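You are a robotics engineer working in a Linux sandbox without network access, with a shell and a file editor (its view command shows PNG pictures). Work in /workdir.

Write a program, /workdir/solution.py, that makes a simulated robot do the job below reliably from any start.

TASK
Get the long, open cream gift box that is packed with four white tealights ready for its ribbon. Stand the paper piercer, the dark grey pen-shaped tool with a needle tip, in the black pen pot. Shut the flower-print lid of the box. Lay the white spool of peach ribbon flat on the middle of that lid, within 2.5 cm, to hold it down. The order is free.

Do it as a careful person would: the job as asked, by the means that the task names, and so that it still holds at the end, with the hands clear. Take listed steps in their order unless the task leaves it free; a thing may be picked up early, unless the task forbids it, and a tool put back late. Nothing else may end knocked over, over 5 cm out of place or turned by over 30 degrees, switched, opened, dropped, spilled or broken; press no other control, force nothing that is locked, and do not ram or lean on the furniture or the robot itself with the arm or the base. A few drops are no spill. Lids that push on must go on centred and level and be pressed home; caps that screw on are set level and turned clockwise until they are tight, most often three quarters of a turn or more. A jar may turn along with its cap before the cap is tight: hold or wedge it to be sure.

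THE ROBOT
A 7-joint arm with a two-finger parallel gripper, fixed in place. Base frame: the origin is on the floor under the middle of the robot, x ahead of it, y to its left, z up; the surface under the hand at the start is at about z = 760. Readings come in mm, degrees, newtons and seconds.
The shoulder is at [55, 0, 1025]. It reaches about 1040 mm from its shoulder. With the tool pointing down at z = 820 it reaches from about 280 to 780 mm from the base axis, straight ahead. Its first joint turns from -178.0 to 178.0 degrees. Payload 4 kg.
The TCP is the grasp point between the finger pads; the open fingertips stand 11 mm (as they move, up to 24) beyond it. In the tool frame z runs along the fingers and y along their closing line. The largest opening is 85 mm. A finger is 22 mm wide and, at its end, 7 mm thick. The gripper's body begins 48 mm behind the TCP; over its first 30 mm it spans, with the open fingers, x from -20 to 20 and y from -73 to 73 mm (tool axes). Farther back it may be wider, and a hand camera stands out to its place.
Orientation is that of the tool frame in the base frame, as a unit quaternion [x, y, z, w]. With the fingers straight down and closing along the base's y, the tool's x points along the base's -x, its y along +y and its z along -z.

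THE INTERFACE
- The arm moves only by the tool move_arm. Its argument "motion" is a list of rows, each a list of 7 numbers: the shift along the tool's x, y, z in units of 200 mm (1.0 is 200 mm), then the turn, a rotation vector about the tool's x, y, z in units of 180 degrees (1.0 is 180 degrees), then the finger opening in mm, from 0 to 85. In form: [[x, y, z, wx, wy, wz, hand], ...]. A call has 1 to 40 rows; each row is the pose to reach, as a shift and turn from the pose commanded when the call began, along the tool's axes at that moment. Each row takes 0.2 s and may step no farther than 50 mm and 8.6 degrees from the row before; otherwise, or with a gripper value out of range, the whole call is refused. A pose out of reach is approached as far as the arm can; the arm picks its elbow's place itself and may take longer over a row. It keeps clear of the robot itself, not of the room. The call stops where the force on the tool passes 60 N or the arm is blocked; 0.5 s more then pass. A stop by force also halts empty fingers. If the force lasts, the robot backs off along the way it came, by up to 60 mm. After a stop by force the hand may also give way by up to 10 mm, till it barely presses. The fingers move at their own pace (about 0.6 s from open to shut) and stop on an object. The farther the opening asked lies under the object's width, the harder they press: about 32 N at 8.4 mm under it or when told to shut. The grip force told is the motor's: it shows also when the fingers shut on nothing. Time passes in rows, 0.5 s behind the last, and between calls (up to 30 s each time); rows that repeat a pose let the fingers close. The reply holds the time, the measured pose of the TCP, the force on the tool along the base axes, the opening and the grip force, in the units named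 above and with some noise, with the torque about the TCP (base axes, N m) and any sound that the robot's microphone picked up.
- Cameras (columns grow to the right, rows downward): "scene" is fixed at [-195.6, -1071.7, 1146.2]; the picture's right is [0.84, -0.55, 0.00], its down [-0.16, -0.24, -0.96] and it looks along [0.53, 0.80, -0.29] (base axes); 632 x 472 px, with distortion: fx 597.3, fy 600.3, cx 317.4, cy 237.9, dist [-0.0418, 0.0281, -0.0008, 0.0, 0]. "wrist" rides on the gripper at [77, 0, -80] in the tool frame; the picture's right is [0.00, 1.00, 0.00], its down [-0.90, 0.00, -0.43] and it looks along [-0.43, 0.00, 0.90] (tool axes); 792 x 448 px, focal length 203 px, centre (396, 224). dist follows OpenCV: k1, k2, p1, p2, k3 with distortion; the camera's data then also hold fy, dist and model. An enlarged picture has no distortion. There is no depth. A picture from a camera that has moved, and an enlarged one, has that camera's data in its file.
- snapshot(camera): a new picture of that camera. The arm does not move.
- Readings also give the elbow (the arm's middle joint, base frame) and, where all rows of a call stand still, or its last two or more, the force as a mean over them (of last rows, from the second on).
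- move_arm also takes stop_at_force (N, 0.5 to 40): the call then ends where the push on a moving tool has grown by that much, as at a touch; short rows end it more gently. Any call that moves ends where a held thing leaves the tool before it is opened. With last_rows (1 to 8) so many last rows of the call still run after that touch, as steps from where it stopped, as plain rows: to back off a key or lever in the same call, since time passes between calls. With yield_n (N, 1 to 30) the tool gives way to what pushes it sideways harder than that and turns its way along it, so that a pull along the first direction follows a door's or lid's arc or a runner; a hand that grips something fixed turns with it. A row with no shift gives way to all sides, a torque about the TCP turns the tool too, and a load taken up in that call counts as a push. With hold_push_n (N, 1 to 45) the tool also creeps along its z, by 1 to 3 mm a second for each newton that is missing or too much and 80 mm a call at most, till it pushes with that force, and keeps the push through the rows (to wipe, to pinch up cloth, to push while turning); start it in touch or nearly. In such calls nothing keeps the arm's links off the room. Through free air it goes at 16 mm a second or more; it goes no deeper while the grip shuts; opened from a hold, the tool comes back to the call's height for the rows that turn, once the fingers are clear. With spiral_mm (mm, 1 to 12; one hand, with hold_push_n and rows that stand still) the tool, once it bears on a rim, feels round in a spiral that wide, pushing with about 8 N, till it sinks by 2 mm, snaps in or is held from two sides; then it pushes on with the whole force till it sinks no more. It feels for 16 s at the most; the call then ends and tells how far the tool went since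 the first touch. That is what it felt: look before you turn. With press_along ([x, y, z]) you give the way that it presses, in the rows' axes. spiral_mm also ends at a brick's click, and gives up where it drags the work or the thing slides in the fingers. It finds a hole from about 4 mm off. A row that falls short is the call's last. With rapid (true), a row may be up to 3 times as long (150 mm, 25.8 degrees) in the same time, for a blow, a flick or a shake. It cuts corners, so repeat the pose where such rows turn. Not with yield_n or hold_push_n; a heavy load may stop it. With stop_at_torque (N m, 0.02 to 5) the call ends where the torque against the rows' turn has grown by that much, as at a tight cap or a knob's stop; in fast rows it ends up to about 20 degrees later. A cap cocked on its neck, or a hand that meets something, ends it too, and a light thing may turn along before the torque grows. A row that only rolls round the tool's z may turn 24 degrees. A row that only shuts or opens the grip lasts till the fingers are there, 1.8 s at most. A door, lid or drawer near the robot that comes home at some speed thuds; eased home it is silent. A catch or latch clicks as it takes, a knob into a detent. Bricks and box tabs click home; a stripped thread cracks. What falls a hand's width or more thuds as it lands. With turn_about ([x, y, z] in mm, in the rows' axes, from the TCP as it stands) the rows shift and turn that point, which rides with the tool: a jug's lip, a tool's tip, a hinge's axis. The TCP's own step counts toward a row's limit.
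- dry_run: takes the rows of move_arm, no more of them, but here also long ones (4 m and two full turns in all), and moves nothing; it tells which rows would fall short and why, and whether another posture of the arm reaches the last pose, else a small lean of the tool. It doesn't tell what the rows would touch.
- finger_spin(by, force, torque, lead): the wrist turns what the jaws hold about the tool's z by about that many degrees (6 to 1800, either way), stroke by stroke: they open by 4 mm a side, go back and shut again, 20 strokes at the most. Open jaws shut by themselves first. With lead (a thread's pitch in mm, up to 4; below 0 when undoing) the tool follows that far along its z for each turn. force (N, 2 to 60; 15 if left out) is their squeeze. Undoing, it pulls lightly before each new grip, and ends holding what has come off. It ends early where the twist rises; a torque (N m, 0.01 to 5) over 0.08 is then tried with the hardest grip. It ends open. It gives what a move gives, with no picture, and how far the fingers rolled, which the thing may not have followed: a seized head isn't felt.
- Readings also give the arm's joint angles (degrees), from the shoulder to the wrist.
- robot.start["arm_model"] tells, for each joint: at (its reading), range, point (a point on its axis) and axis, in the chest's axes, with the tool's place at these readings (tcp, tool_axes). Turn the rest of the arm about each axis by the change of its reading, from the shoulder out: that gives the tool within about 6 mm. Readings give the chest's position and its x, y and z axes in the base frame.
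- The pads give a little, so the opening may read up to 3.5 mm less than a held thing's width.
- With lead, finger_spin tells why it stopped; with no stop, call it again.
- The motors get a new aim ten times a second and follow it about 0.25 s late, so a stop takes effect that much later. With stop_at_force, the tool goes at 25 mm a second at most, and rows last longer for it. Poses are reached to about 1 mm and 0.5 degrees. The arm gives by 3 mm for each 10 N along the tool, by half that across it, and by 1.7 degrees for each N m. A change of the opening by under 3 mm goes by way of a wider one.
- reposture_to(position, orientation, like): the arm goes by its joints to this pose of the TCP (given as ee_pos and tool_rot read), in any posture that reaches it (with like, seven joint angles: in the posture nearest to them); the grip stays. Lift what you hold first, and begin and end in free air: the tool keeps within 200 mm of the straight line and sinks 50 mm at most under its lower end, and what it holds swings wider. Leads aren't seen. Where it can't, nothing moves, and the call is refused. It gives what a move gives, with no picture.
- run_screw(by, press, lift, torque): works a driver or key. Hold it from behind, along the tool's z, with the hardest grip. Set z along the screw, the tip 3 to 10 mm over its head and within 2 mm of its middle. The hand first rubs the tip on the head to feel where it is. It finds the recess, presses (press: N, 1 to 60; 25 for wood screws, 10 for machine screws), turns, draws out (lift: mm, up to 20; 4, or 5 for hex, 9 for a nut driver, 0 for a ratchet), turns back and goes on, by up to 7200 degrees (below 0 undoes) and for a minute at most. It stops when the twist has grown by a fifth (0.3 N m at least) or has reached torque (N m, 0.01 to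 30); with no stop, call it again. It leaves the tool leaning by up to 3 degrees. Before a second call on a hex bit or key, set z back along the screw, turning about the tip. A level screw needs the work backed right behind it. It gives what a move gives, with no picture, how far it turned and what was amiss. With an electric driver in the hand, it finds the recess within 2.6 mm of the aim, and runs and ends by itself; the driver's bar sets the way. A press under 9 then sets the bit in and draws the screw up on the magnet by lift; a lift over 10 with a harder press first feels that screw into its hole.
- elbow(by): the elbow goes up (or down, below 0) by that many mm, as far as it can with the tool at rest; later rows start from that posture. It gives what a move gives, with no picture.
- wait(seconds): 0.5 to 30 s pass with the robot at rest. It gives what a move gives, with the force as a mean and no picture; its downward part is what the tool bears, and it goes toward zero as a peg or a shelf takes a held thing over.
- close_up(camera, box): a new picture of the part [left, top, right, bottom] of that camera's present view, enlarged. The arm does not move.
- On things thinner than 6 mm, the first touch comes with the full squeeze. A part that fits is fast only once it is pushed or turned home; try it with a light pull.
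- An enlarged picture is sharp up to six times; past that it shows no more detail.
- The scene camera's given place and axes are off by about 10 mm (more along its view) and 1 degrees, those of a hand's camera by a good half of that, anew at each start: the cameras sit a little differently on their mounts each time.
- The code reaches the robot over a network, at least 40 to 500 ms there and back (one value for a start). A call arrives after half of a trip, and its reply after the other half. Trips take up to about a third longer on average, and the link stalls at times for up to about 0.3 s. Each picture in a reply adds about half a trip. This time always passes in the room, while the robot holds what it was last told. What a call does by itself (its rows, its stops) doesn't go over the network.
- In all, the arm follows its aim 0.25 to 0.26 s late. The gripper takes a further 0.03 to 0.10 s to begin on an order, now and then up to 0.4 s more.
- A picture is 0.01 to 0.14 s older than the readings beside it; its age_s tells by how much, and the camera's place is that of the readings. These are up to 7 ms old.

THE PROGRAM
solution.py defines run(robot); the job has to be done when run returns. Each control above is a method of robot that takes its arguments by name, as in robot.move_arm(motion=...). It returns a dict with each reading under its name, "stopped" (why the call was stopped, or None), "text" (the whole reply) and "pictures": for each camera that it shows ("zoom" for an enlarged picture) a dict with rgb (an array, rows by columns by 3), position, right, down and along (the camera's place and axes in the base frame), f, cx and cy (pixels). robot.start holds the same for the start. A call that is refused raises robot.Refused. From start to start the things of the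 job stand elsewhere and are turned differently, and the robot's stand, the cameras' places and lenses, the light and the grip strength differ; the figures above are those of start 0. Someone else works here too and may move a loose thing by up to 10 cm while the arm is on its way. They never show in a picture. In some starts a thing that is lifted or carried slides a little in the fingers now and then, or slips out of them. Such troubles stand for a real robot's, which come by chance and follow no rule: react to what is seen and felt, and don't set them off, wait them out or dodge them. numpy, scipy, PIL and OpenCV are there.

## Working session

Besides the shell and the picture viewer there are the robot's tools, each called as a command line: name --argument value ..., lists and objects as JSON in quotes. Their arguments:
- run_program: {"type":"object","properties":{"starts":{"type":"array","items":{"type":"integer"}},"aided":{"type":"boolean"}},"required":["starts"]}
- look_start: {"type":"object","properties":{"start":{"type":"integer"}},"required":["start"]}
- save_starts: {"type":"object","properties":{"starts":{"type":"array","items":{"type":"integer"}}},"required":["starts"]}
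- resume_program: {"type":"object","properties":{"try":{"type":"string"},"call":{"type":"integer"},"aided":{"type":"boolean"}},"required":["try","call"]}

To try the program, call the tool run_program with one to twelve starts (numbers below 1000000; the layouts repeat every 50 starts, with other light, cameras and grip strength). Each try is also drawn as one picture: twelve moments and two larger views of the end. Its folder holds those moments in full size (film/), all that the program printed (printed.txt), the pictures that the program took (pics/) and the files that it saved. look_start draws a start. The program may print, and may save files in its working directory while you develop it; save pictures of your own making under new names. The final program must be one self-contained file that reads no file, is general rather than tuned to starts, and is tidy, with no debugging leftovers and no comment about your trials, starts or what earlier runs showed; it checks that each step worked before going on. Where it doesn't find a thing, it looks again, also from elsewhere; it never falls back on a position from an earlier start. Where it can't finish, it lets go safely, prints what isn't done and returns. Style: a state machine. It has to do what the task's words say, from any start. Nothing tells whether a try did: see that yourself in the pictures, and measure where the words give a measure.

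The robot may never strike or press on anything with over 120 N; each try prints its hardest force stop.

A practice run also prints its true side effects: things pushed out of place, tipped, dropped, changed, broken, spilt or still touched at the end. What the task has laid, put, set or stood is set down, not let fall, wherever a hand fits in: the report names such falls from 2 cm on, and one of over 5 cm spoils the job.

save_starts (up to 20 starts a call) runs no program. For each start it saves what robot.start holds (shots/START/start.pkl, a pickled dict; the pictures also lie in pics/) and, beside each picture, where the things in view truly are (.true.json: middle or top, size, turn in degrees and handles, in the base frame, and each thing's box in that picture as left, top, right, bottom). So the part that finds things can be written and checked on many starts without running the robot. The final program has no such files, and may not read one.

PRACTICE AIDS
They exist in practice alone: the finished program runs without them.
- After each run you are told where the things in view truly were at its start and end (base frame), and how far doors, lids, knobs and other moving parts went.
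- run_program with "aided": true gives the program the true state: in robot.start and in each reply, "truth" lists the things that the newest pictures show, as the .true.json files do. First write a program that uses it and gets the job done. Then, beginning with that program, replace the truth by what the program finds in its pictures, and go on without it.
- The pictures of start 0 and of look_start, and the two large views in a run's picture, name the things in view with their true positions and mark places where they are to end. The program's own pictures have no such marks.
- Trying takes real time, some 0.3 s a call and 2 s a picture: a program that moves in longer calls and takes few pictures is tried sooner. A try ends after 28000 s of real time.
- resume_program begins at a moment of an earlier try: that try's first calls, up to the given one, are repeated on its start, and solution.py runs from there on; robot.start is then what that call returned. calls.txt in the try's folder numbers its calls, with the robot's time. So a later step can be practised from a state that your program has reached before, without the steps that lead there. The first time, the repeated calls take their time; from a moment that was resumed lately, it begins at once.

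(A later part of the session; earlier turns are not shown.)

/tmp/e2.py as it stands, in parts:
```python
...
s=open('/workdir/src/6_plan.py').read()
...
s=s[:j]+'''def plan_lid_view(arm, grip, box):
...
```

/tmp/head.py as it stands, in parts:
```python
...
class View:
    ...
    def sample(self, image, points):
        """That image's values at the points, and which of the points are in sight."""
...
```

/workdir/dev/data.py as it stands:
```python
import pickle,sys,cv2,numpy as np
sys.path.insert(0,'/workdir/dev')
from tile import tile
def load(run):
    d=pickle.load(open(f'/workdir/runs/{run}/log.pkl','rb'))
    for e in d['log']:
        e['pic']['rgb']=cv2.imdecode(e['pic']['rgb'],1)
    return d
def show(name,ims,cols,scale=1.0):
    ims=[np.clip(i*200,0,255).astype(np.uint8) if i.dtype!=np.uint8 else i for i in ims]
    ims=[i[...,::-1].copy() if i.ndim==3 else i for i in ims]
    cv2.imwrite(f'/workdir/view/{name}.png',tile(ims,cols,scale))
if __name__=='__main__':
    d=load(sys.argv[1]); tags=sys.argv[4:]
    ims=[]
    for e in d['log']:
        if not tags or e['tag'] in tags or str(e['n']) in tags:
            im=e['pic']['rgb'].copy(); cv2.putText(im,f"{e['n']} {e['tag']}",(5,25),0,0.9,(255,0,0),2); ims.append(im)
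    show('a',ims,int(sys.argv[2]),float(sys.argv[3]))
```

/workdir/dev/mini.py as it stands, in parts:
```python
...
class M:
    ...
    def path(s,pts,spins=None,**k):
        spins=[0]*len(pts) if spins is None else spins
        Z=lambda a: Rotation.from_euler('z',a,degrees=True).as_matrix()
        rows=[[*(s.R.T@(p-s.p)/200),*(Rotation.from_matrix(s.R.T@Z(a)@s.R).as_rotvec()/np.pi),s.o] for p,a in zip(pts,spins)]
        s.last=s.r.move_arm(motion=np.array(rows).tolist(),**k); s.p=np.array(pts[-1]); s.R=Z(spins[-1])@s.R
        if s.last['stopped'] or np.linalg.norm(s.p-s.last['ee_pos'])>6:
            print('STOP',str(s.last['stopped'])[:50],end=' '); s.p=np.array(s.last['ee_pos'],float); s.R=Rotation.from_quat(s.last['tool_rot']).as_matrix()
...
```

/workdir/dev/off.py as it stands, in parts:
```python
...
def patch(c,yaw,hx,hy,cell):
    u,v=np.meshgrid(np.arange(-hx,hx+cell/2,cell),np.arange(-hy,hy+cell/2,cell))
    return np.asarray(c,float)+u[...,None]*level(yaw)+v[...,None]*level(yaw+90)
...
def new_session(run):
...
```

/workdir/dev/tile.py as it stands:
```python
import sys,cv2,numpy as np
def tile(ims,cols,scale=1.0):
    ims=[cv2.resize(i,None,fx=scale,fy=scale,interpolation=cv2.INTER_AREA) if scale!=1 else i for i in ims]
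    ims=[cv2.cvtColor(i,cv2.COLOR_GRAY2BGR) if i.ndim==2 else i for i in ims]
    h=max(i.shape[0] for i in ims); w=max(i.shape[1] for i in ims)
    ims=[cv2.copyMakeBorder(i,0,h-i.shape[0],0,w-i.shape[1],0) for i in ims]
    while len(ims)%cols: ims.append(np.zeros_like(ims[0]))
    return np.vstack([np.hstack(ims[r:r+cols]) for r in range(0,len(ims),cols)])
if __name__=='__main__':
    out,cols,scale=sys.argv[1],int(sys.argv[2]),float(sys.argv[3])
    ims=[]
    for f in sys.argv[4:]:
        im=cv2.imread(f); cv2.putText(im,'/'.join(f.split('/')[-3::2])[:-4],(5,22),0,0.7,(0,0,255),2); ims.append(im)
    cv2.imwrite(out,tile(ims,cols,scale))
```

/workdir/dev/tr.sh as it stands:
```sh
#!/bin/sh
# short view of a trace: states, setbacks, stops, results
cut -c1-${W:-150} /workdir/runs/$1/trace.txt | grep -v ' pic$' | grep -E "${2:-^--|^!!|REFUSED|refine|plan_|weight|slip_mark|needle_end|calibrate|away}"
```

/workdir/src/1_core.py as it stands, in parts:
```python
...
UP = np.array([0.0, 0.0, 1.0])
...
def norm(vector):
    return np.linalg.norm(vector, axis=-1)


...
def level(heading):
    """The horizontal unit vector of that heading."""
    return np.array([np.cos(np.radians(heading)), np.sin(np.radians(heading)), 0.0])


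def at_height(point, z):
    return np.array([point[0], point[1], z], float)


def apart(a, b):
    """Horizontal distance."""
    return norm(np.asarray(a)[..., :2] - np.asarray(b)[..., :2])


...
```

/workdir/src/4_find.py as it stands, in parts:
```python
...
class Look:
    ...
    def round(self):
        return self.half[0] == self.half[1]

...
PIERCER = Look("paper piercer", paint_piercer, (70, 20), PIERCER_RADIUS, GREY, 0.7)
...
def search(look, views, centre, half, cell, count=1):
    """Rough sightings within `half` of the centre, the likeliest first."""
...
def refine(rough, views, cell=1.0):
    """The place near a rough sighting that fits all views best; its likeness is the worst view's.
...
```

run_program --starts '[5,7,9,13]'

```text
start 5: the program ran to its end; ended at 329 s after 137 calls; force stops 0; side effects: none; picture: runs/033_start5/film.png
truly, at the start (base frame, mm): paper piercer middle [362.0, -594.0, 772.0], turned -108.0 degrees; pen pot top [128.0, -496.0, 764.0], turned 135.0 degrees; flowered gift box lid middle [356.0, -507.0, 807.0], turned to 112.9 degrees (shut 0.0, open 135.0); peach ribbon spool middle [551.0, -630.0, 766.0], turned 139.0 degrees; pencil middle [159.0, -487.0, 849.0], turned -163.0 degrees; pen middle [135.0, -468.0, 835.0], turned -105.0 degrees; pen middle [109.0, -475.0, 835.0], turned -43.0 degrees; tealight middle [366.0, -445.0, 774.0], turned -135.0 degrees; marker pen middle [138.0, -509.0, 831.0], turned -119.0 degrees; tealight middle [345.0, -477.0, 774.0], turned -67.0 degrees; pencil middle [97.0, -504.0, 849.0], turned 16.0 degrees; flowered gift box middle [333.0, -492.0, 775.0], turned -123.0 degrees; pen middle [120.0, -523.0, 835.0], turned 71.0 degrees; tealight middle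 [324.0, -509.0, 774.0], turned 0.0 degrees; pen pot middle [128.0, -496.0, 809.0], turned 135.0 degrees; tealight middle [303.0, -540.0, 774.0], turned 67.0 degrees
truly, at the end (base frame, mm): paper piercer middle [106.0, -489.0, 828.0], turned 169.0 degrees; pen pot top [128.0, -496.0, 764.0], turned 135.0 degrees; flowered gift box lid middle [337.0, -481.0, 784.0], turned to -0.0 degrees (shut 0.0, open 135.0); peach ribbon spool middle [342.0, -482.0, 791.0], turned 26.0 degrees; pencil middle [159.0, -487.0, 849.0], turned -163.0 degrees; pen middle [135.0, -468.0, 835.0], turned -105.0 degrees; ribbon middle [346.0, -480.0, 799.0], its own corners [[343.0, -517.0, 796.0], [343.0, -517.0, 787.0], [376.0, -490.0, 794.0], [377.0, -491.0, 801.0]], 23% lying open; pen middle [109.0, -475.0, 835.0], turned -42.0 degrees; marker pen middle [138.0, -509.0, 831.0], turned -119.0 degrees; pencil middle [97.0, -504.0, 849.0], turned 16.0 degrees; pen middle [120.0, -523.0, 835.0], turned 71.0 degrees; flowered gift box middle [339.0, -483.0, 774.0], turned -121.0 degrees; pen pot middle [128.0, -496.0, 809.0], turned 135.0 degrees; grid pad middle [340.0, -599.0, 762.0], turned -132.0 degrees; bone folder middle [238.0, -652.0, 768.0], turned 170.0 degrees; finished gift middle [368.0, -682.0, 782.0], turned -173.0 degrees
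truly, parts that move: flowered gift box lid turns from 0 (shut) to 135 (open) degrees: 112.9 at the start, -0 to 112.9 on the way, -0 at the end; green gift box lid turns from 0 (shut) to 135 (open) degrees: -0 at the start, -0 to -0 on the way, -0 at the end; blue gift box lid turns from 0 (shut) to 135 (open) degrees: 30.6 at the start, 30.6 to 30.6 on the way, 30.6 at the end; punch lever turns from 0 (shut) to 20 (open) degrees: -0 at the start, -0 to -0 on the way, -0 at the end
The box is ready for its ribbon.

start 7: the program ran to its end; ended at 341 s after 143 calls; force stops 0; side effects: none; picture: runs/033_start7/film.png
truly, at the start (base frame, mm): paper piercer middle [365.0, -670.0, 771.0], turned -109.0 degrees; pen pot top [55.0, -529.0, 764.0], turned 38.0 degrees; flowered gift box lid middle [361.0, -583.0, 807.0], turned to 110.0 degrees (shut 0.0, open 135.0); peach ribbon spool middle [450.0, -441.0, 767.0], turned 143.0 degrees; pencil middle [51.0, -497.0, 849.0], turned -81.0 degrees; pen middle [78.0, -512.0, 835.0], turned -140.0 degrees; pen middle [82.0, -539.0, 835.0], turned 158.0 degrees; pencil middle [60.0, -560.0, 849.0], turned 100.0 degrees; pen middle [29.0, -518.0, 835.0], turned -26.0 degrees; marker pen middle [41.0, -537.0, 831.0], turned 144.0 degrees; pen pot middle [55.0, -529.0, 809.0], turned 38.0 degrees; tealight middle [371.0, -521.0, 774.0], turned -135.0 degrees; tealight middle [350.0, -552.0, 774.0], turned -68.0 degrees; flowered gift box middle [339.0, -568.0, 775.0], turned -124.0 degrees; tealight middle [328.0, -583.0, 774.0], turned -1.0 degrees; tealight middle [307.0, -615.0, 774.0], turned 66.0 degrees
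truly, at the end (base frame, mm): paper piercer middle [78.0, -528.0, 828.0], turned 27.0 degrees; pen pot top [55.0, -529.0, 764.0], turned 38.0 degrees; flowered gift box lid middle [322.0, -570.0, 784.0], turned to -0.0 degrees (shut 0.0, open 135.0); peach ribbon spool middle [323.0, -574.0, 791.0], turned 17.0 degrees; pencil middle [51.0, -497.0, 849.0], turned -81.0 degrees; pen middle [78.0, -512.0, 835.0], turned -140.0 degrees; pen middle [82.0, -539.0, 834.0], turned 158.0 degrees; pencil middle [60.0, -560.0, 849.0], turned 101.0 degrees; pen middle [29.0, -518.0, 835.0], turned -26.0 degrees; marker pen middle [41.0, -537.0, 831.0], turned 145.0 degrees; ribbon middle [323.0, -575.0, 792.0], its own corners [[319.0, -609.0, 796.0], [319.0, -608.0, 787.0], [358.0, -585.0, 788.0], [360.0, -588.0, 797.0]], 19% lying open; pen pot middle [55.0, -529.0, 809.0], turned 38.0 degrees; flowered gift box middle [324.0, -571.0, 774.0], turned -123.0 degrees; grid pad middle [322.0, -688.0, 762.0], turned -133.0 degrees; bone folder middle [218.0, -739.0, 768.0], turned 168.0 degrees
truly, parts that move: flowered gift box lid turns from 0 (shut) to 135 (open) degrees: 110 at the start, -0 to 110 on the way, -0 at the end; green gift box lid turns from 0 (shut) to 135 (open) degrees: -0 at the start, -0 to -0 on the way, -0 at the end; punch lever turns from 0 (shut) to 20 (open) degrees: -0 at the start, -0 to -0 on the way, -0 at the end
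The box is ready for its ribbon.

start 9: the program ran to its end; ended at 306 s after 137 calls; force stops 0; side effects: none; picture: runs/033_start9/film.png
truly, at the start (base frame, mm): paper piercer middle [730.0, -265.0, 771.0], turned -63.0 degrees; pen pot top [463.0, -578.0, 764.0], turned -168.0 degrees; flowered gift box lid middle [665.0, -207.0, 806.0], turned to 110.7 degrees (shut 0.0, open 135.0); peach ribbon spool middle [892.0, -187.0, 766.0], turned 2.0 degrees; tealight middle [636.0, -193.0, 773.0], turned -23.0 degrees; tealight middle [643.0, -230.0, 773.0], turned 44.0 degrees; flowered gift box middle [639.0, -212.0, 775.0], turned -79.0 degrees; tealight middle [629.0, -156.0, 773.0], turned -90.0 degrees; tealight middle [650.0, -268.0, 773.0], turned 111.0 degrees; grid pad middle [719.0, -297.0, 763.0], turned -90.0 degrees; pencil middle [472.0, -548.0, 849.0], turned -106.0 degrees; bone folder middle [678.0, -406.0, 768.0], turned -148.0 degrees; pen middle [443.0, -557.0, 835.0], turned -48.0 degrees; marker pen middle [480.0, -577.0, 831.0], turned -62.0 degrees; pen middle [435.0, -583.0, 835.0], turned 14.0 degrees; finished gift middle [795.0, -341.0, 782.0], turned -131.0 degrees
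truly, at the end (base frame, mm): paper piercer middle [466.0, -586.0, 819.0], turned 6.0 degrees; pen pot top [463.0, -578.0, 764.0], turned -168.0 degrees; flowered gift box lid middle [629.0, -205.0, 784.0], turned to -0.0 degrees (shut 0.0, open 135.0); peach ribbon spool middle [633.0, -205.0, 792.0], turned 59.0 degrees; ribbon middle [635.0, -208.0, 794.0], its own corners [[653.0, -232.0, 796.0], [653.0, -232.0, 787.0], [665.0, -193.0, 790.0], [669.0, -192.0, 798.0]], 31% lying open; flowered gift box middle [631.0, -205.0, 774.0], turned -78.0 degrees; grid pad middle [712.0, -289.0, 762.0], turned -88.0 degrees; bone folder middle [675.0, -398.0, 768.0], turned -147.0 degrees; pencil middle [472.0, -547.0, 849.0], turned -101.0 degrees; chipboard tag middle [615.0, 100.0, 761.0], turned -82.0 degrees; pen middle [443.0, -557.0, 834.0], turned -48.0 degrees
truly, parts that move: flowered gift box lid turns from 0 (shut) to 135 (open) degrees: 110.7 at the start, -0 to 110.7 on the way, -0 at the end; green gift box lid turns from 0 (shut) to 135 (open) degrees: -0 at the start, -0 to -0 on the way, -0 at the end; blue gift box lid turns from 0 (shut) to 135 (open) degrees: 30.6 at the start, 30.6 to 30.6 on the way, 30.6 at the end
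The box is ready for its ribbon.

start 13: the program ran to its end; ended at 1901 s after 868 calls; force stops 0; side effects: none; picture: runs/033_start13/film.png
truly, at the start (base frame, mm): paper piercer middle [365.0, -600.0, 772.0], turned -109.0 degrees; pen pot top [214.0, -444.0, 764.0], turned -13.0 degrees; flowered gift box lid middle [360.0, -512.0, 808.0], turned to 110.0 degrees (shut 0.0, open 135.0); peach ribbon spool middle [515.0, -438.0, 767.0], turned 54.0 degrees; pencil middle [235.0, -420.0, 849.0], turned -132.0 degrees; pen middle [206.0, -417.0, 835.0], turned -77.0 degrees; pen middle [241.0, -451.0, 835.0], turned 169.0 degrees; pencil middle [192.0, -468.0, 849.0], turned 49.0 degrees; pen middle [223.0, -471.0, 835.0], turned 107.0 degrees; marker pen middle [198.0, -438.0, 831.0], turned 94.0 degrees; pen pot middle [214.0, -444.0, 809.0], turned -13.0 degrees; tealight middle [371.0, -450.0, 776.0], turned -135.0 degrees; tealight middle [349.0, -481.0, 775.0], turned -68.0 degrees; flowered gift box middle [339.0, -497.0, 776.0], turned -124.0 degrees; tealight middle [328.0, -513.0, 775.0], turned -1.0 degrees; tealight middle [307.0, -544.0, 775.0], turned 66.0 degrees
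truly, at the end (base frame, mm): paper piercer middle [612.0, -230.0, 766.0], turned 177.0 degrees; pen pot top [214.0, -444.0, 764.0], turned -13.0 degrees; flowered gift box lid middle [334.0, -497.0, 784.0], turned to -0.0 degrees (shut 0.0, open 135.0); peach ribbon spool middle [337.0, -500.0, 793.0], turned 36.0 degrees; pencil middle [235.0, -420.0, 849.0], turned -132.0 degrees; pen middle [241.0, -451.0, 835.0], turned 169.0 degrees; pen middle [206.0, -417.0, 835.0], turned -77.0 degrees; pencil middle [192.0, -468.0, 849.0], turned 49.0 degrees; pen middle [223.0, -471.0, 835.0], turned 107.0 degrees; marker pen middle [198.0, -438.0, 831.0], turned 94.0 degrees; pen pot middle [214.0, -444.0, 809.0], turned -13.0 degrees; ribbon middle [332.0, -501.0, 794.0], its own corners [[343.0, -534.0, 798.0], [343.0, -534.0, 789.0], [377.0, -532.0, 799.0], [375.0, -523.0, 803.0]], 33% lying open; flowered gift box middle [336.0, -499.0, 774.0], turned -124.0 degrees; grid pad middle [331.0, -615.0, 762.0], turned -135.0 degrees; chipboard tag middle [541.0, -258.0, 761.0], turned -127.0 degrees; bead pot lid middle [578.0, -496.0, 784.0], turned -135.0 degrees
truly, parts that move: flowered gift box lid turns from 0 (shut) to 135 (open) degrees: 110 at the start, -0 to 110 on the way, -0 at the end; press crank turns from 0 (shut) to 360 (open) degrees: -0 at the start, -0 to -0 on the way, -0 at the end; punch lever turns from 0 (shut) to 20 (open) degrees: -0 at the start, -0 to -0 on the way, -0 at the end; green gift box lid turns from 0 (shut) to 135 (open) degrees: -0 at the start, -0 to -0 on the way, -0 at the end
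While standing the piercer in the pot: what was held slipped out.
While standing the piercer in the pot: what was held slipped out.
While standing the piercer in the pot: what was held slipped out.
While standing the piercer in the pot: what was held slipped out.
While standing the piercer in the pot: the paper piercer was not found.
While standing the piercer in the pot: the paper piercer was not found.
While standing the piercer in the pot: the paper piercer was not found.
While standing the piercer in the pot: the paper piercer was not found.
While standing the piercer in the pot: the paper piercer was not found.
While standing the piercer in the pot: the paper piercer was not found.
While standing the piercer in the pot: the paper piercer was not found.
While standing the piercer in the pot: the paper piercer was not found.
While standing the piercer in the pot: the paper piercer was not found.
While standing the piercer in the pot: the paper piercer was not found.
While standing the piercer in the pot: the paper piercer was not found.
While standing the piercer in the pot: the paper piercer was not found.
Not done: standing the piercer in the pot.
```

```bash
cd /workdir && sh dev/tr.sh 033_start13 '.' | sed -n '/-- measure_pot/,$p' | grep -vE 'search|  move' | cut -c1-135 | head -190 | grep -vE '^[0-9]+ (move|repo).* w 85' | head -130
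```

```text
-- measure_pot 
      refine <pen pot/pot_rim [213.0, -444.5, 760.8] h0.0 L0.64> 0.0s
      refine <pen pot/pot_rim [212.9, -444.5, 760.9] h0.0 L0.50> 0.1s
      plan_insertions [<tilt 60 needle [219.0, -447.0, 795.0] lean 6 head -0 room 8.2> <tilt 60 needle [225.0, -444.0, 799.0] lean 3 he
-- find_piercer 
      refine <paper piercer/piercer [361.5, -609.5, 765.9] h71.4 L0.91> 0.1s
      needle_end [0.243 71.403] 0.0s
-- shift_piercer 
      plan_top_grip [[360.6, -612.2, 789.4] ..] 0.1s
      plan_staging <paper piercer/piercer [418.8, -206.5, 760.0] h225.0 L0.00> 0.4s
65 move 9 t 170.7 [360.6, -611.3, 834.5] F [-0.6, 0.0, 0.2] w 24.5 [-49, 62, 38, 49, -31, 73, -32] 
      refine <paper piercer/piercer [362.1, -608.3, 765.0] h71.8 L0.92> 0.0s
67 move 8 t 173.4 [360.8, -611.3, 799.5] F [-0.1, -0.6, 0.4] w 24.5 [-49, 64, 37, 51, -32, 69, -31] 
68 move 7 t 175.2 [360.8, -611.8, 790.8] F [-0.1, 0.1, -0.4] w 24.5 [-49, 65, 37, 51, -32, 68, -31] stopped in row 6: the force on the 
69 move 3 t 176.9 [360.8, -611.8, 791.2] F [-0.2, 0.0, 0.1] w 10.4 [-49, 65, 37, 51, -32, 68, -31] 
70 move 26 t 182.8 [421.5, -204.2, 805.5] F [0.6, -0.3, 0.1] w 0.0 [-38, 34, -7, 112, -2, 33, 79] 
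!! SETBACK what was held slipped out
-- recover 
71 move 3 t 184.3 [421.5, -204.3, 805.7] F [-0.3, 0.2, 0.3] w 24.0 [-38, 34, -7, 112, -2, 33, 79] 
72 move 8 t 186.6 [420.4, -204.8, 856.2] F [0.1, 0.3, 0.0] w 24.0 [-39, 28, -7, 110, -2, 41, 79] 
-- measure_pot 
-- find_piercer 
      refine <paper piercer/piercer [421.2, -208.3, 758.4] h44.1 L0.88> 0.1s
      needle_end [0.193 224.110] 0.0s
-- take_piercer 
81 move 22 t 207.1 [461.6, -169.5, 826.4] F [0.1, -0.4, -0.8] w 24.5 [22, 71, 43, 73, 6, 85, -127] 
      refine <paper piercer/piercer [420.8, -209.7, 760.0] h224.3 L0.92> 0.0s
83 move 7 t 209.5 [461.7, -169.6, 791.1] F [0.5, 0.1, 0.1] w 24.5 [21, 74, 41, 72, 5, 83, -129] 
84 move 7 t 211.5 [461.7, -169.8, 781.3] F [-0.5, -0.3, 0.5] w 24.5 [21, 75, 41, 72, 4, 83, -130] stopped in row 6: the force on the to
85 move 3 t 213.0 [461.7, -169.7, 781.4] F [-0.2, 0.9, 0.8] w 9.5 [21, 75, 41, 72, 4, 83, -130] 
      slip_mark 55 0.0s
87 move 12 t 216.4 [461.2, -169.5, 908.5] F [0.2, 0.8, 0.0] w 9.5 [-2, 27, 31, 102, -17, 56, -96] 
      slip_mark 55 0.0s
89 move 28 t 220.7 [396.6, -301.1, 1084.7] F [-0.8, -0.9, 0.2] w 0.2 [-20, 19, 41, 81, -22, 84, -92] stopped in row 17: the held thing 
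!! SETBACK what was held slipped out
-- recover 
90 move 3 t 222.3 [397.7, -299.6, 1084.8] F [0.2, -0.4, 0.0] w 23.9 [-20, 19, 40, 81, -22, 84, -92] 
91 move 8 t 224.6 [398.6, -298.9, 1135.0] F [-0.2, 0.7, -0.5] w 23.9 [-21, 19, 41, 72, -22, 93, -94] 
-- measure_pot 
-- find_piercer 
      refine <paper piercer/piercer [469.1, -239.5, 760.1] h26.9 L0.87> 0.1s
      needle_end [0.124 206.905] 0.0s
-- shift_piercer 
      plan_top_grip [[464.1, -242.1, 785.5] ..] 0.1s
      plan_staging <paper piercer/piercer [418.8, -206.5, 760.0] h225.0 L0.00> 0.2s
100 move 18 t 245.2 [463.8, -241.4, 830.3] F [-0.1, 0.0, 0.3] w 24.4 [-27, 40, -2, 92, 11, 55, 45] 
      refine <paper piercer/piercer [474.5, -236.4, 760.0] h208.4 L0.88> 0.0s
102 move 7 t 247.6 [464.3, -242.5, 795.2] F [-0.2, 0.3, -0.3] w 24.4 [-26, 44, -1, 94, 12, 50, 44] 
103 move 7 t 249.5 [464.3, -242.5, 785.6] F [-0.7, 0.4, 0.2] w 24.0 [-26, 44, -1, 94, 12, 49, 44] stopped in row 6: the force on the to
104 move 3 t 251.0 [464.5, -242.6, 785.9] F [-0.7, -0.1, 0.5] w 10.3 [-26, 44, -1, 94, 12, 49, 44] 
105 move 7 t 253.1 [413.0, -210.1, 805.1] F [-0.2, 0.2, 0.5] w 10.3 [-27, 36, -4, 109, 18, 41, 54] 
106 move 11 t 255.7 [414.8, -210.2, 785.8] F [-0.4, 0.3, 0.0] w 10.3 [-27, 38, -4, 109, 19, 38, 53] stopped in row 10: the force on the
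107 move 3 t 257.2 [414.8, -210.2, 785.8] F [0.5, 0.9, -0.4] w 24.3 [-27, 38, -4, 109, 19, 38, 53] 
108 move 8 t 259.4 [414.4, -210.3, 835.8] F [0.4, -0.6, 0.0] w 24.3 [-28, 33, -6, 107, 17, 46, 56] 
-- find_piercer 
      refine <paper piercer/piercer [420.9, -202.4, 756.2] h45.2 L0.86> 0.1s
      needle_end [0.149 225.243] 0.0s
-- take_piercer 
115 move 22 t 273.8 [459.9, -162.1, 826.1] F [0.2, 0.2, 0.0] w 24.3 [21, 68, 37, 75, 11, 84, -132] 
      refine <paper piercer/piercer [422.7, -201.7, 760.0] h225.6 L0.88> 0.0s
117 move 7 t 276.3 [460.1, -162.7, 791.4] F [0.4, 0.5, 0.6] w 24.3 [20, 72, 36, 74, 10, 82, -133] 
118 move 7 t 278.2 [459.7, -162.3, 781.6] F [1.0, 0.1, 1.2] w 24.3 [20, 72, 35, 74, 10, 82, -134] stopped in row 6: the force on the to
119 move 3 t 279.7 [459.8, -162.2, 781.7] F [0.2, 0.3, 0.9] w 9.4 [20, 72, 35, 74, 10, 82, -134] 
      slip_mark 42 0.0s
121 move 12 t 282.7 [459.2, -163.8, 882.3] F [-0.4, -0.3, 0.7] w 0.0 [9, 37, 30, 95, 1, 62, -118] stopped in row 10: the held thing lef
!! SETBACK what was held slipped out
-- recover 
122 move 3 t 284.4 [459.3, -161.8, 881.3] F [0.7, 0.0, -0.5] w 24.0 [9, 37, 30, 95, 1, 62, -118] 
123 move 8 t 286.6 [459.5, -161.8, 932.1] F [0.4, 0.5, -0.2] w 24.0 [10, 33, 32, 91, 2, 69, -117] 
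124 move 18 t 290.9 [476.8, -168.9, 1070.0] F [0.0, 0.0, 0.1] w 84.8 [-14, 12, 11, 90, -3, 69, 3] 
125 repo 0 t 292.3 [476.9, -169.3, 1070.0] F [0.0, -0.6, 0.5] w 84.8 [-20, 12, 3, 89, -1, 69, 1] 
-- measure_pot 
-- find_piercer 
126 move 15 t 296.0 [394.1, -200.9, 900.2] F [0.5, 0.0, 0.1] w 84.8 [-48, 24, -15, 107, -2, 53, 113] 
128 move 12 t 299.4 [413.3, -137.6, 907.3] F [0.1, 0.4, 0.8] w 84.8 [-20, 18, 3, 113, -2, 47, 27] 
130 move 8 t 302.0 [402.5, -155.2, 907.2] F [-0.4, -0.9, 0.3] w 84.8 [-11, 18, 16, 114, -6, 47, -18] 
      refine <paper piercer/piercer [426.1, -198.8, 757.3] h44.4 L0.86> 0.1s
      needle_end [0.206 224.395] 0.0s
-- take_piercer 
132 move 23 t 308.4 [465.6, -160.5, 826.1] F [-1.1, -0.3, 0.0] w 24.1 [25, 72, 48, 73, 2, 86, -124] 
      refine <paper piercer/piercer [427.0, -199.2, 760.0] h223.9 L0.87> 0.0s
134 move 7 t 310.8 [466.3, -160.0, 791.5] F [-0.5, 0.7, -0.4] w 24.1 [24, 76, 47, 72, 0, 84, -126] 
135 move 7 t 312.7 [466.4, -159.9, 781.4] F [1.0, 0.2, 0.5] w 24.1 [24, 77, 46, 71, 0, 84, -126] stopped in row 6: the force on the too
136 move 3 t 314.4 [466.4, -159.9, 781.5] F [0.5, -0.7, 0.6] w 8.7 [24, 77, 46, 71, 0, 84, -126] 
      slip_mark 43 0.0s
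138 move 12 t 317.8 [466.2, -160.2, 908.9] F [0.3, -0.7, -0.4] w 8.7 [5, 29, 38, 102, -20, 57, -94] 
      slip_mark 43 0.0s
140 move 28 t 322.5 [371.6, -329.9, 1083.3] F [-2.4, -1.8, -1.4] w 0.0 [-22, 20, 48, 82, -27, 85, -88] stopped in row 19: the held thin
!! SETBACK what was held slipped out
-- recover 
141 move 3 t 324.0 [373.9, -328.4, 1083.4] F [0.1, -0.1, 0.2] w 23.9 [-22, 20, 48, 82, -28, 85, -87] 
142 move 8 t 326.3 [374.1, -328.0, 1133.3] F [-0.2, 0.3, -0.1] w 23.9 [-23, 20, 48, 73, -27, 94, -90] 
-- measure_pot 
-- find_piercer 
      refine <paper piercer/piercer [356.8, -386.0, 756.2] h44.4 L0.35> 0.1s
      refine <paper piercer/piercer [300.8, -505.5, 773.6] h56.2 L0.73> 0.1s
      needle_end [-0.001 236.238] 0.0s
      refine <paper piercer/piercer [632.1, -118.7, 760.7] h45.3 L0.59> 0.1s
      refine <paper piercer/piercer [561.8, -675.8, 762.1] h45.1 L0.54> 0.1s
      refine <paper piercer/piercer [626.4, -610.1, 763.4] h44.9 L0.58> 0.1s
      refine <paper piercer/piercer [432.0, -785.5, 763.5] h47.1 L0.63> 0.1s
!! SETBACK the paper piercer was not found
-- recover 
-- measure_pot 
-- find_piercer 
      refine <paper piercer/piercer [356.6, -386.0, 757.8] h43.8 L0.34> 0.1s
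      refine <paper piercer/piercer [301.5, -504.6, 773.5] h56.3 L0.74> 0.1s
      needle_end [-0.000 236.346] 0.0s
      refine <paper piercer/piercer [631.8, -119.0, 759.1] h45.1 L0.60> 0.1s
      refine <paper piercer/piercer [628.1, -610.8, 760.5] h44.8 L0.59> 0.1s
```

```bash
cd /workdir && grep -c . runs/033_start13/trace.txt; for r in runs/*_start13; do echo $r $(grep -c 'slipped\|slid' $r/printed.txt); done | tr '\n' ';'; sh dev/tr.sh 033_start13 '.' | awk '$1==143,$1==200' | grep -E 'pic|search|refine' | cut -c1-250 | head -20; grep -n ' pic' runs/033_start13/trace.txt | awk -F'[: ]' '$2>142 && $2<200 {printf "%s ", $2}'; cat dev/off.py
```

```text
1198
runs/012_start13 1;runs/013_start13 0;runs/014_start13 0;runs/015_start13 0;runs/016_start13 0;runs/017_start13 0;runs/022_start13 3;runs/023_start13 0;runs/024_start13 0;runs/025_start13 0;runs/026_start13 0;runs/027_start13 0;runs/028_start13 0;runs/029_start13 0;runs/033_start13 4;      search [<paper piercer/piercer [359.6, -381.9, 763.0] h45.0 L0.40>] 0.5s
      refine <paper piercer/piercer [356.8, -386.0, 756.2] h44.4 L0.35> 0.1s
      search [<paper piercer/piercer [301.6, -507.4, 763.0] h55.0 L0.76> <paper piercer/piercer [624.1, -124.9, 763.0] h45.0 L0.65>] 0.3s
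      search [<paper piercer/piercer [301.6, -505.4, 763.0] h55.0 L0.73>] 0.5s
      refine <paper piercer/piercer [300.8, -505.5, 773.6] h56.2 L0.73> 0.1s
      search [<paper piercer/piercer [632.1, -118.9, 763.0] h45.0 L0.64>] 0.4s
      refine <paper piercer/piercer [632.1, -118.7, 760.7] h45.3 L0.59> 0.1s
      search [<paper piercer/piercer [553.7, -682.6, 763.0] h45.0 L0.76> <paper piercer/piercer [626.2, -610.1, 763.0] h45.0 L0.75> <paper piercer/pie
      search [<paper piercer/piercer [559.7, -676.6, 763.0] h45.0 L0.67>] 0.5s
      refine <paper piercer/piercer [561.8, -675.8, 762.1] h45.1 L0.54> 0.1s
      search [<paper piercer/piercer [626.2, -610.1, 763.0] h45.0 L0.68>] 0.5s
      refine <paper piercer/piercer [626.4, -610.1, 763.4] h44.9 L0.58> 0.1s
      search [<paper piercer/piercer [431.7, -786.1, 763.0] h45.0 L0.70>] 0.5s
      refine <paper piercer/piercer [432.0, -785.5, 763.5] h47.1 L0.63> 0.1s
      search [<paper piercer/piercer [359.6, -381.9, 763.0] h45.0 L0.40>] 0.5s
      refine <paper piercer/piercer [356.6, -386.0, 757.8] h43.8 L0.34> 0.1s
      search [<paper piercer/piercer [304.1, -504.9, 763.0] h55.0 L0.76> <paper piercer/piercer [624.1, -124.9, 763.0] h45.0 L0.67>] 0.4s
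      search [<paper piercer/piercer [300.1, -506.9, 763.0] h55.0 L0.74>] 0.5s
      refine <paper piercer/piercer [301.5, -504.6, 773.5] h56.3 L0.74> 0.1s
      search [<paper piercer/piercer [632.1, -118.9, 763.0] h45.0 L0.64>] 0.5s
146 148 150 152 154 156 158 160 162 164 168 170 172 174 176 178 180 182 184 186 188 190 192 194 """offline access to the logged pictures through the program's own classes"""
import sys,glob,pickle,types,numpy as np,cv2,os
sys.path.insert(0,'/workdir/dev')
from data import load,show
SRC=sorted(f for f in glob.glob('/workdir/src/*.py') if os.path.basename(f)[0] in '1234567')
exec(compile(''.join(open(f).read() for f in SRC),'sol','exec'),globals())
RUNS=['008_start3','008_start4']+['009_start%d'%i for i in (0,1,2,5,6,10,12,16,20,27,29)]+['012_start%d'%i for i in (0,7,8,9,11,13,14,15)]
class Fake:
    def __init__(s,start): s.start=start
def session(run):
    d=load(run); r=Fake(d['start']); arm=Arm(r); eye=Eye(r,arm)
    def views(*tags):
        out=[]
        for e in d['log']:
            if e['tag'] in tags and e['camera']=='wrist':
                v=View(eye,e['pic'],min(e['width'],OPEN)); v.e=e; out.append(v)
        return out
    return d,arm,eye,views
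np.set_printoptions(suppress=True,precision=2,linewidth=200)
def calibrated(run,k=1):
    d,arm,eye,views=session(run); s=pickle.load(open('/tmp/cal.pkl','rb'))[run][k]
    eye.shift,eye.twist,eye.doubt=s[:3],turn(s[3:],1),0.04
    return d,arm,eye,views
def patch(c,yaw,hx,hy,cell):
    u,v=np.meshgrid(np.arange(-hx,hx+cell/2,cell),np.arange(-hy,hy+cell/2,cell))
    return np.asarray(c,float)+u[...,None]*level(yaw)+v[...,None]*level(yaw+90)
def truth(v,what):
    k=v.e['known']
    if what in('box','shut'):
        l=k['flowered gift box lid']; back=np.cross(l['axis'],UP); back/=norm(back); return Sighting(OPEN_BOX if what=='box' else SHUT_BOX,np.array(l['pivot'])-back*20-UP*20,bearing(back),1)
    if what=='piercer':
        t=k['paper piercer']; n=level(t['yaw']+180); return Sighting(PIERCER,np.array(t['centre'])-n*11-UP*5,bearing(n),1)
    if what=='spool':
        t=k['peach ribbon spool']; return Sighting(SPOOL,np.array(t['centre'])-UP*6.3,0,1)
    t=k['pen pot']; return Sighting(POT_RIM,at_height(t.get('centre',t.get('top')),760),0,1)
def new_session(run):
    d=load(run); r=Fake(d['start']); arm=Arm(r); eye=Eye(r,arm)
    eye.shift,eye.twist=d['log'][-1]['seat']; eye.doubt=0.04
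    def views(*tags):
        out=[]
        for e in d['log']:
            if e['tag'] in tags or e['n'] in tags:
                v=View(eye,e['pic'],min(e['width'],OPEN)); v.e=e; out.append(v)
        return out
    return d,arm,eye,views
def true_pens(yaw):
    """pens in the pot's foot frame, from the true list of start 4"""
    out=[]
    for ang,r,zc,top,rad,lean in ((242,32.5,89,175,4,7),(302,29.7,75,146,5.3,7),(358,28.3,75,146,5.3,7),(60,32,89,175,4,6.5),(118,27.8,75,146,5.3,7),(174,16,71,139,9.5,0)):
        l=level(ang+yaw)*np.tan(np.radians(lean))+UP
        out.append(Pen(level(ang+yaw)*r+UP*zc+l*(top-zc),l,rad))
    return out
```

```bash
cd /workdir && python dev/data.py 033_start13 2 0.95 152 154 168 170 172 174
```

```text
(no output)
```

View /workdir/view/a.png

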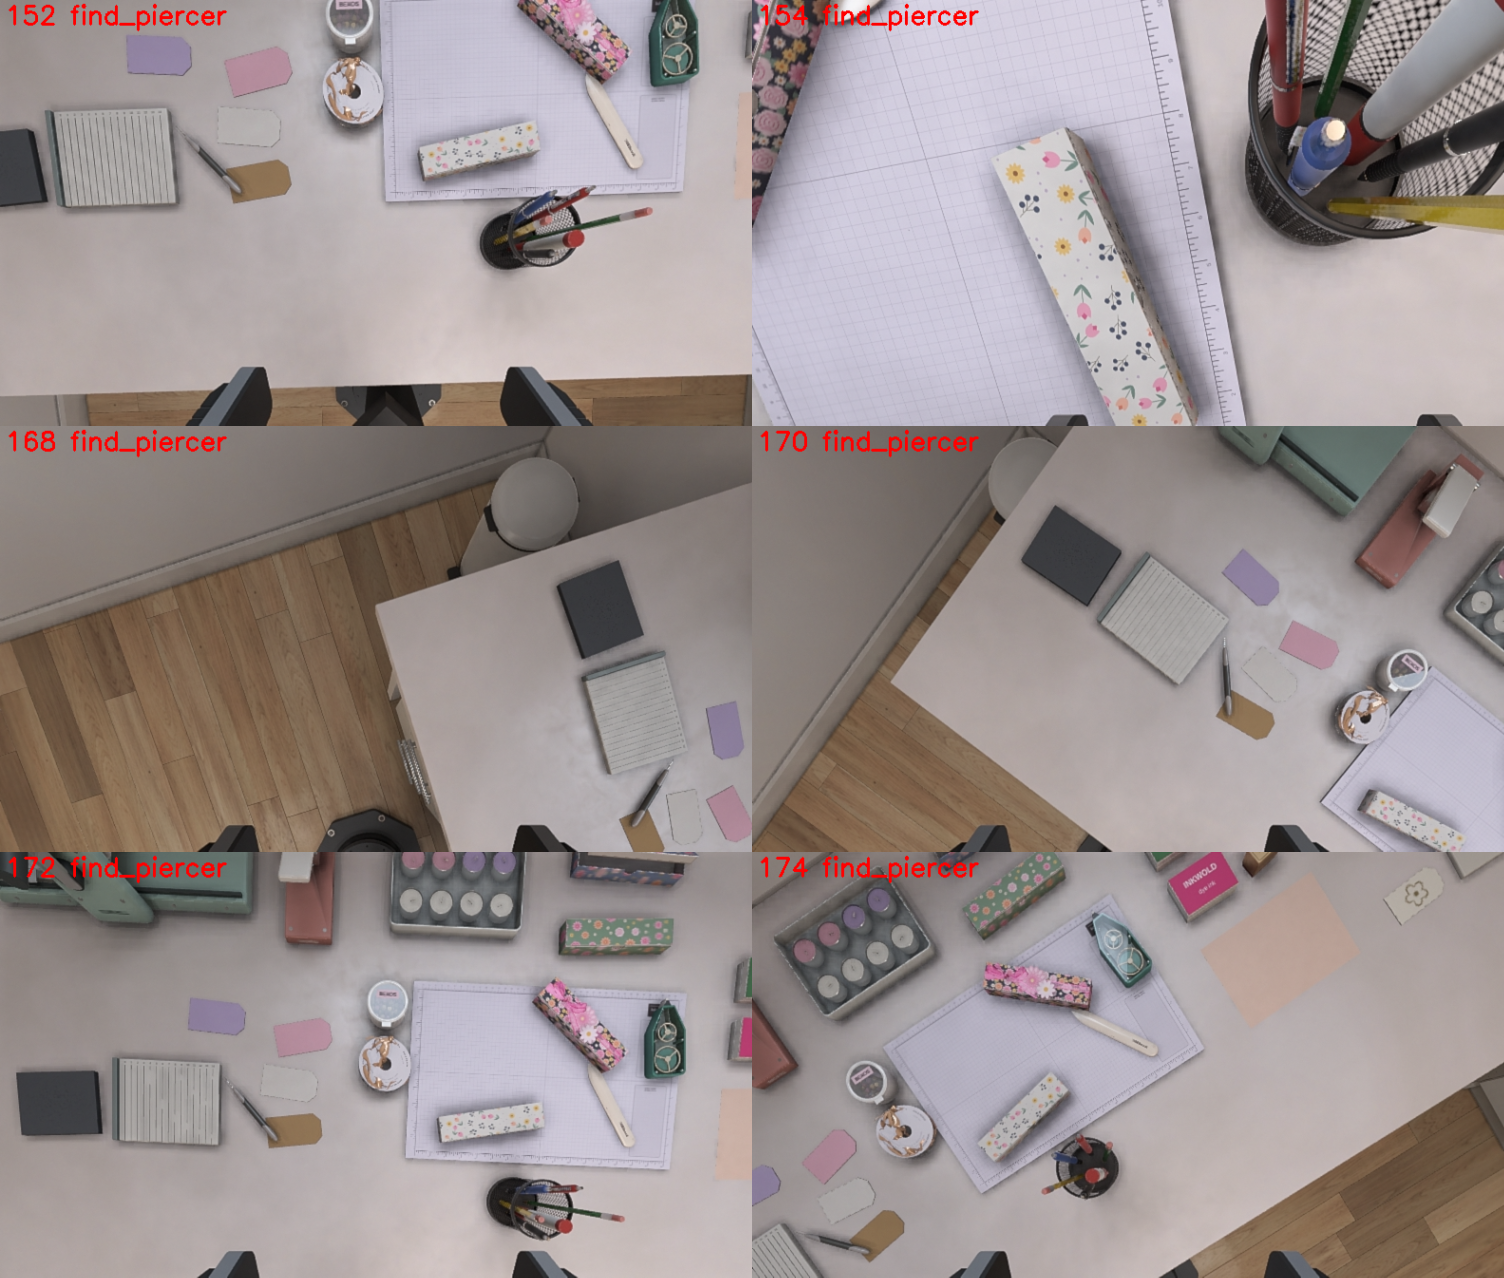

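```bash
cd /workdir && ls runs/*/log.pkl | tr '\n' ' '; cat > /tmp/t5.py <<'E'
import sys,time,json,glob; sys.path.insert(0,'/workdir/dev')
from off import *
def true_start(s,name):
    for f in glob.glob(f'/workdir/shots/{s}/pics/*.true.json'):
        for t in json.load(open(f))['things']:
            if t['name']==name: return t
cases=[]
d,arm,eye,views=new_session('033_start13')
area=(np.array([500,-400,763.]),620)
cases.append(('13 lost',views(168,170,172,174,176),np.array([623,-230.5,760])))
cases.append(('13 wide',views(152),np.array([623,-230.5,760])))
for run in ('033_start13','033_start5','033_start9','022_start2','022_start23','022_start8','021_start0','021_start3','021_start4','018_start1'):
    d,arm,eye,views=new_session(run); t=true_start(run.split('start')[1],'paper piercer')
    cases.append((run,views('survey')[:4],np.array(t['centre'])+level(t['yaw'])*11))
pickle.dump(0,open('/tmp/x','wb'))
def report(look,cell=2.5):
    for name,vs,true in cases:
        t=time.process_time(); found=search(look,vs,*area,cell,12); k=[i for i,s in enumerate(found) if apart(s.foot,true)<25]
        print(name,k, 'true %.2f'%(found[k[0]].likeness if k else 0),'others',np.round([s.likeness for i,s in enumerate(found) if i not in k][:4],2),'%.1fs'%(time.process_time()-t))
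if __name__=='__main__': report(PIERCER)
E
OMP_NUM_THREADS=1 timeout 500 python /tmp/t5.py
```

```text
runs/007_start2/log.pkl runs/007_start27/log.pkl runs/007_start4/log.pkl runs/007_start5/log.pkl runs/008_start3/log.pkl runs/008_start4/log.pkl runs/009_start0/log.pkl runs/009_start1/log.pkl runs/009_start10/log.pkl runs/009_start12/log.pkl runs/009_start16/log.pkl runs/009_start2/log.pkl runs/009_start20/log.pkl runs/009_start27/log.pkl runs/009_start29/log.pkl runs/009_start5/log.pkl runs/009_start6/log.pkl runs/011_start0/log.pkl runs/011_start3/log.pkl runs/012_start0/log.pkl runs/012_start11/log.pkl runs/012_start13/log.pkl runs/012_start14/log.pkl runs/012_start15/log.pkl runs/012_start7/log.pkl runs/012_start8/log.pkl runs/012_start9/log.pkl runs/013_start13/log.pkl runs/013_start5/log.pkl runs/013_start7/log.pkl runs/013_start9/log.pkl runs/014_start13/log.pkl runs/014_start5/log.pkl runs/014_start7/log.pkl runs/014_start9/log.pkl runs/015_start13/log.pkl runs/015_start5/log.pkl runs/015_start7/log.pkl runs/015_start9/log.pkl runs/016_start13/log.pkl runs/016_start5/log.pkl runs/016_start7/log.pkl runs/016_start9/log.pkl runs/017_start13/log.pkl runs/017_start5/log.pkl runs/018_start1/log.pkl runs/018_start4/log.pkl runs/021_start0/log.pkl runs/021_start3/log.pkl runs/021_start4/log.pkl runs/021_start5/log.pkl runs/022_start13/log.pkl runs/022_start2/log.pkl runs/022_start23/log.pkl runs/022_start7/log.pkl runs/022_start8/log.pkl runs/022_start9/log.pkl runs/029_start13/log.pkl runs/029_start5/log.pkl runs/029_start7/log.pkl runs/029_start9/log.pkl runs/033_start13/log.pkl runs/033_start5/log.pkl runs/033_start7/log.pkl runs/033_start9/log.pkl 13 lost [] true 0.00 others [0.76 0.76 0.72 0.71] 5.9s
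13 wide [] true 0.00 others [0.76 0.65 0.65 0.65] 1.3s
033_start13 [0] true 0.83 others [0.75 0.74 0.7  0.67] 5.0s
033_start5 [0] true 0.84 others [0.72 0.71 0.7  0.68] 5.1s
033_start9 [0] true 0.81 others [0.71 0.67 0.66 0.66] 5.1s
022_start2 [0] true 0.73 others [0.67 0.65 0.65 0.63] 5.1s
022_start23 [0] true 0.84 others [0.75 0.75 0.69 0.69] 5.0s
022_start8 [0] true 0.78 others [0.75 0.74 0.69 0.65] 5.1s
021_start0 [0] true 0.80 others [0.76 0.74 0.71 0.69] 5.0s
021_start3 [0] true 0.82 others [0.76 0.74 0.71 0.71] 5.0s
021_start4 [0] true 0.78 others [0.74 0.73 0.69 0.68] 4.9s
018_start1 [0] true 0.81 others [0.75 0.74 0.71 0.67] 4.9s
```

```bash
cd /workdir && cat > /tmp/t6.py <<'E'
import sys; sys.path.insert(0,'/tmp')
from t5 import *
ims=[]
for name,vs,true in cases[:8]:
    v=max(vs,key=lambda v:v.sample(v.grey,patch(true,0,60,60,5))[1].mean()-0.0001*norm(v.place-true))
    s=refine(search(PIERCER,[v],at_height(true,763),12,2.0)[0],[v])
    c,_=v.sample(v.colour,patch(s.foot+UP*5,s.heading,80,30,0.25)); ims.append(c)
    g,_=v.sample(v.grey,patch(s.foot+UP*5,s.heading,30,20,2)); print(name,round(s.likeness,2),np.round(g.mean(1),2))
show('a',ims,2,1.0)
E
OMP_NUM_THREADS=1 timeout 500 python /tmp/t6.py
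```

```text
13 lost 0.71 [1.   0.99 0.97 0.94 0.9  0.86 0.8  0.69 0.62 0.48 0.32 0.39 0.53 0.65 0.68 0.78 0.78 0.8  0.85 0.87 0.88]
13 wide 0.65 [0.9  0.86 0.77 0.91 0.9  0.91 0.94 0.75 0.51 0.48 0.59 0.66 0.69 0.71 0.76 0.78 0.8  0.8  0.79 0.79 0.78]
033_start13 0.88 [1.01 0.99 0.97 0.95 0.92 0.88 0.84 0.53 0.52 0.47 0.36 0.32 0.49 0.65 0.7  0.78 0.84 0.89 0.94 0.96 0.97]
033_start5 0.86 [1.04 1.01 0.99 0.98 0.95 0.9  0.91 0.53 0.53 0.5  0.36 0.3  0.47 0.67 0.71 0.79 0.86 0.91 0.95 0.99 0.99]
033_start9 0.89 [1.01 0.99 0.97 0.95 0.92 0.88 0.74 0.51 0.51 0.41 0.33 0.34 0.53 0.65 0.72 0.77 0.82 0.88 0.92 0.95 0.98]
022_start2 0.84 [1.01 0.99 0.97 0.96 0.93 0.92 0.66 0.49 0.51 0.36 0.31 0.28 0.55 0.61 0.69 0.73 0.82 0.89 0.94 0.96 0.96]
022_start23 0.91 [1.01 0.99 0.97 0.95 0.91 0.87 0.71 0.55 0.5  0.41 0.34 0.38 0.54 0.64 0.71 0.79 0.85 0.91 0.95 0.97 0.99]
022_start8 0.85 [1.   0.99 0.97 0.96 0.93 0.9  0.77 0.46 0.55 0.42 0.34 0.29 0.51 0.64 0.7  0.78 0.83 0.89 0.93 0.96 0.98]
```

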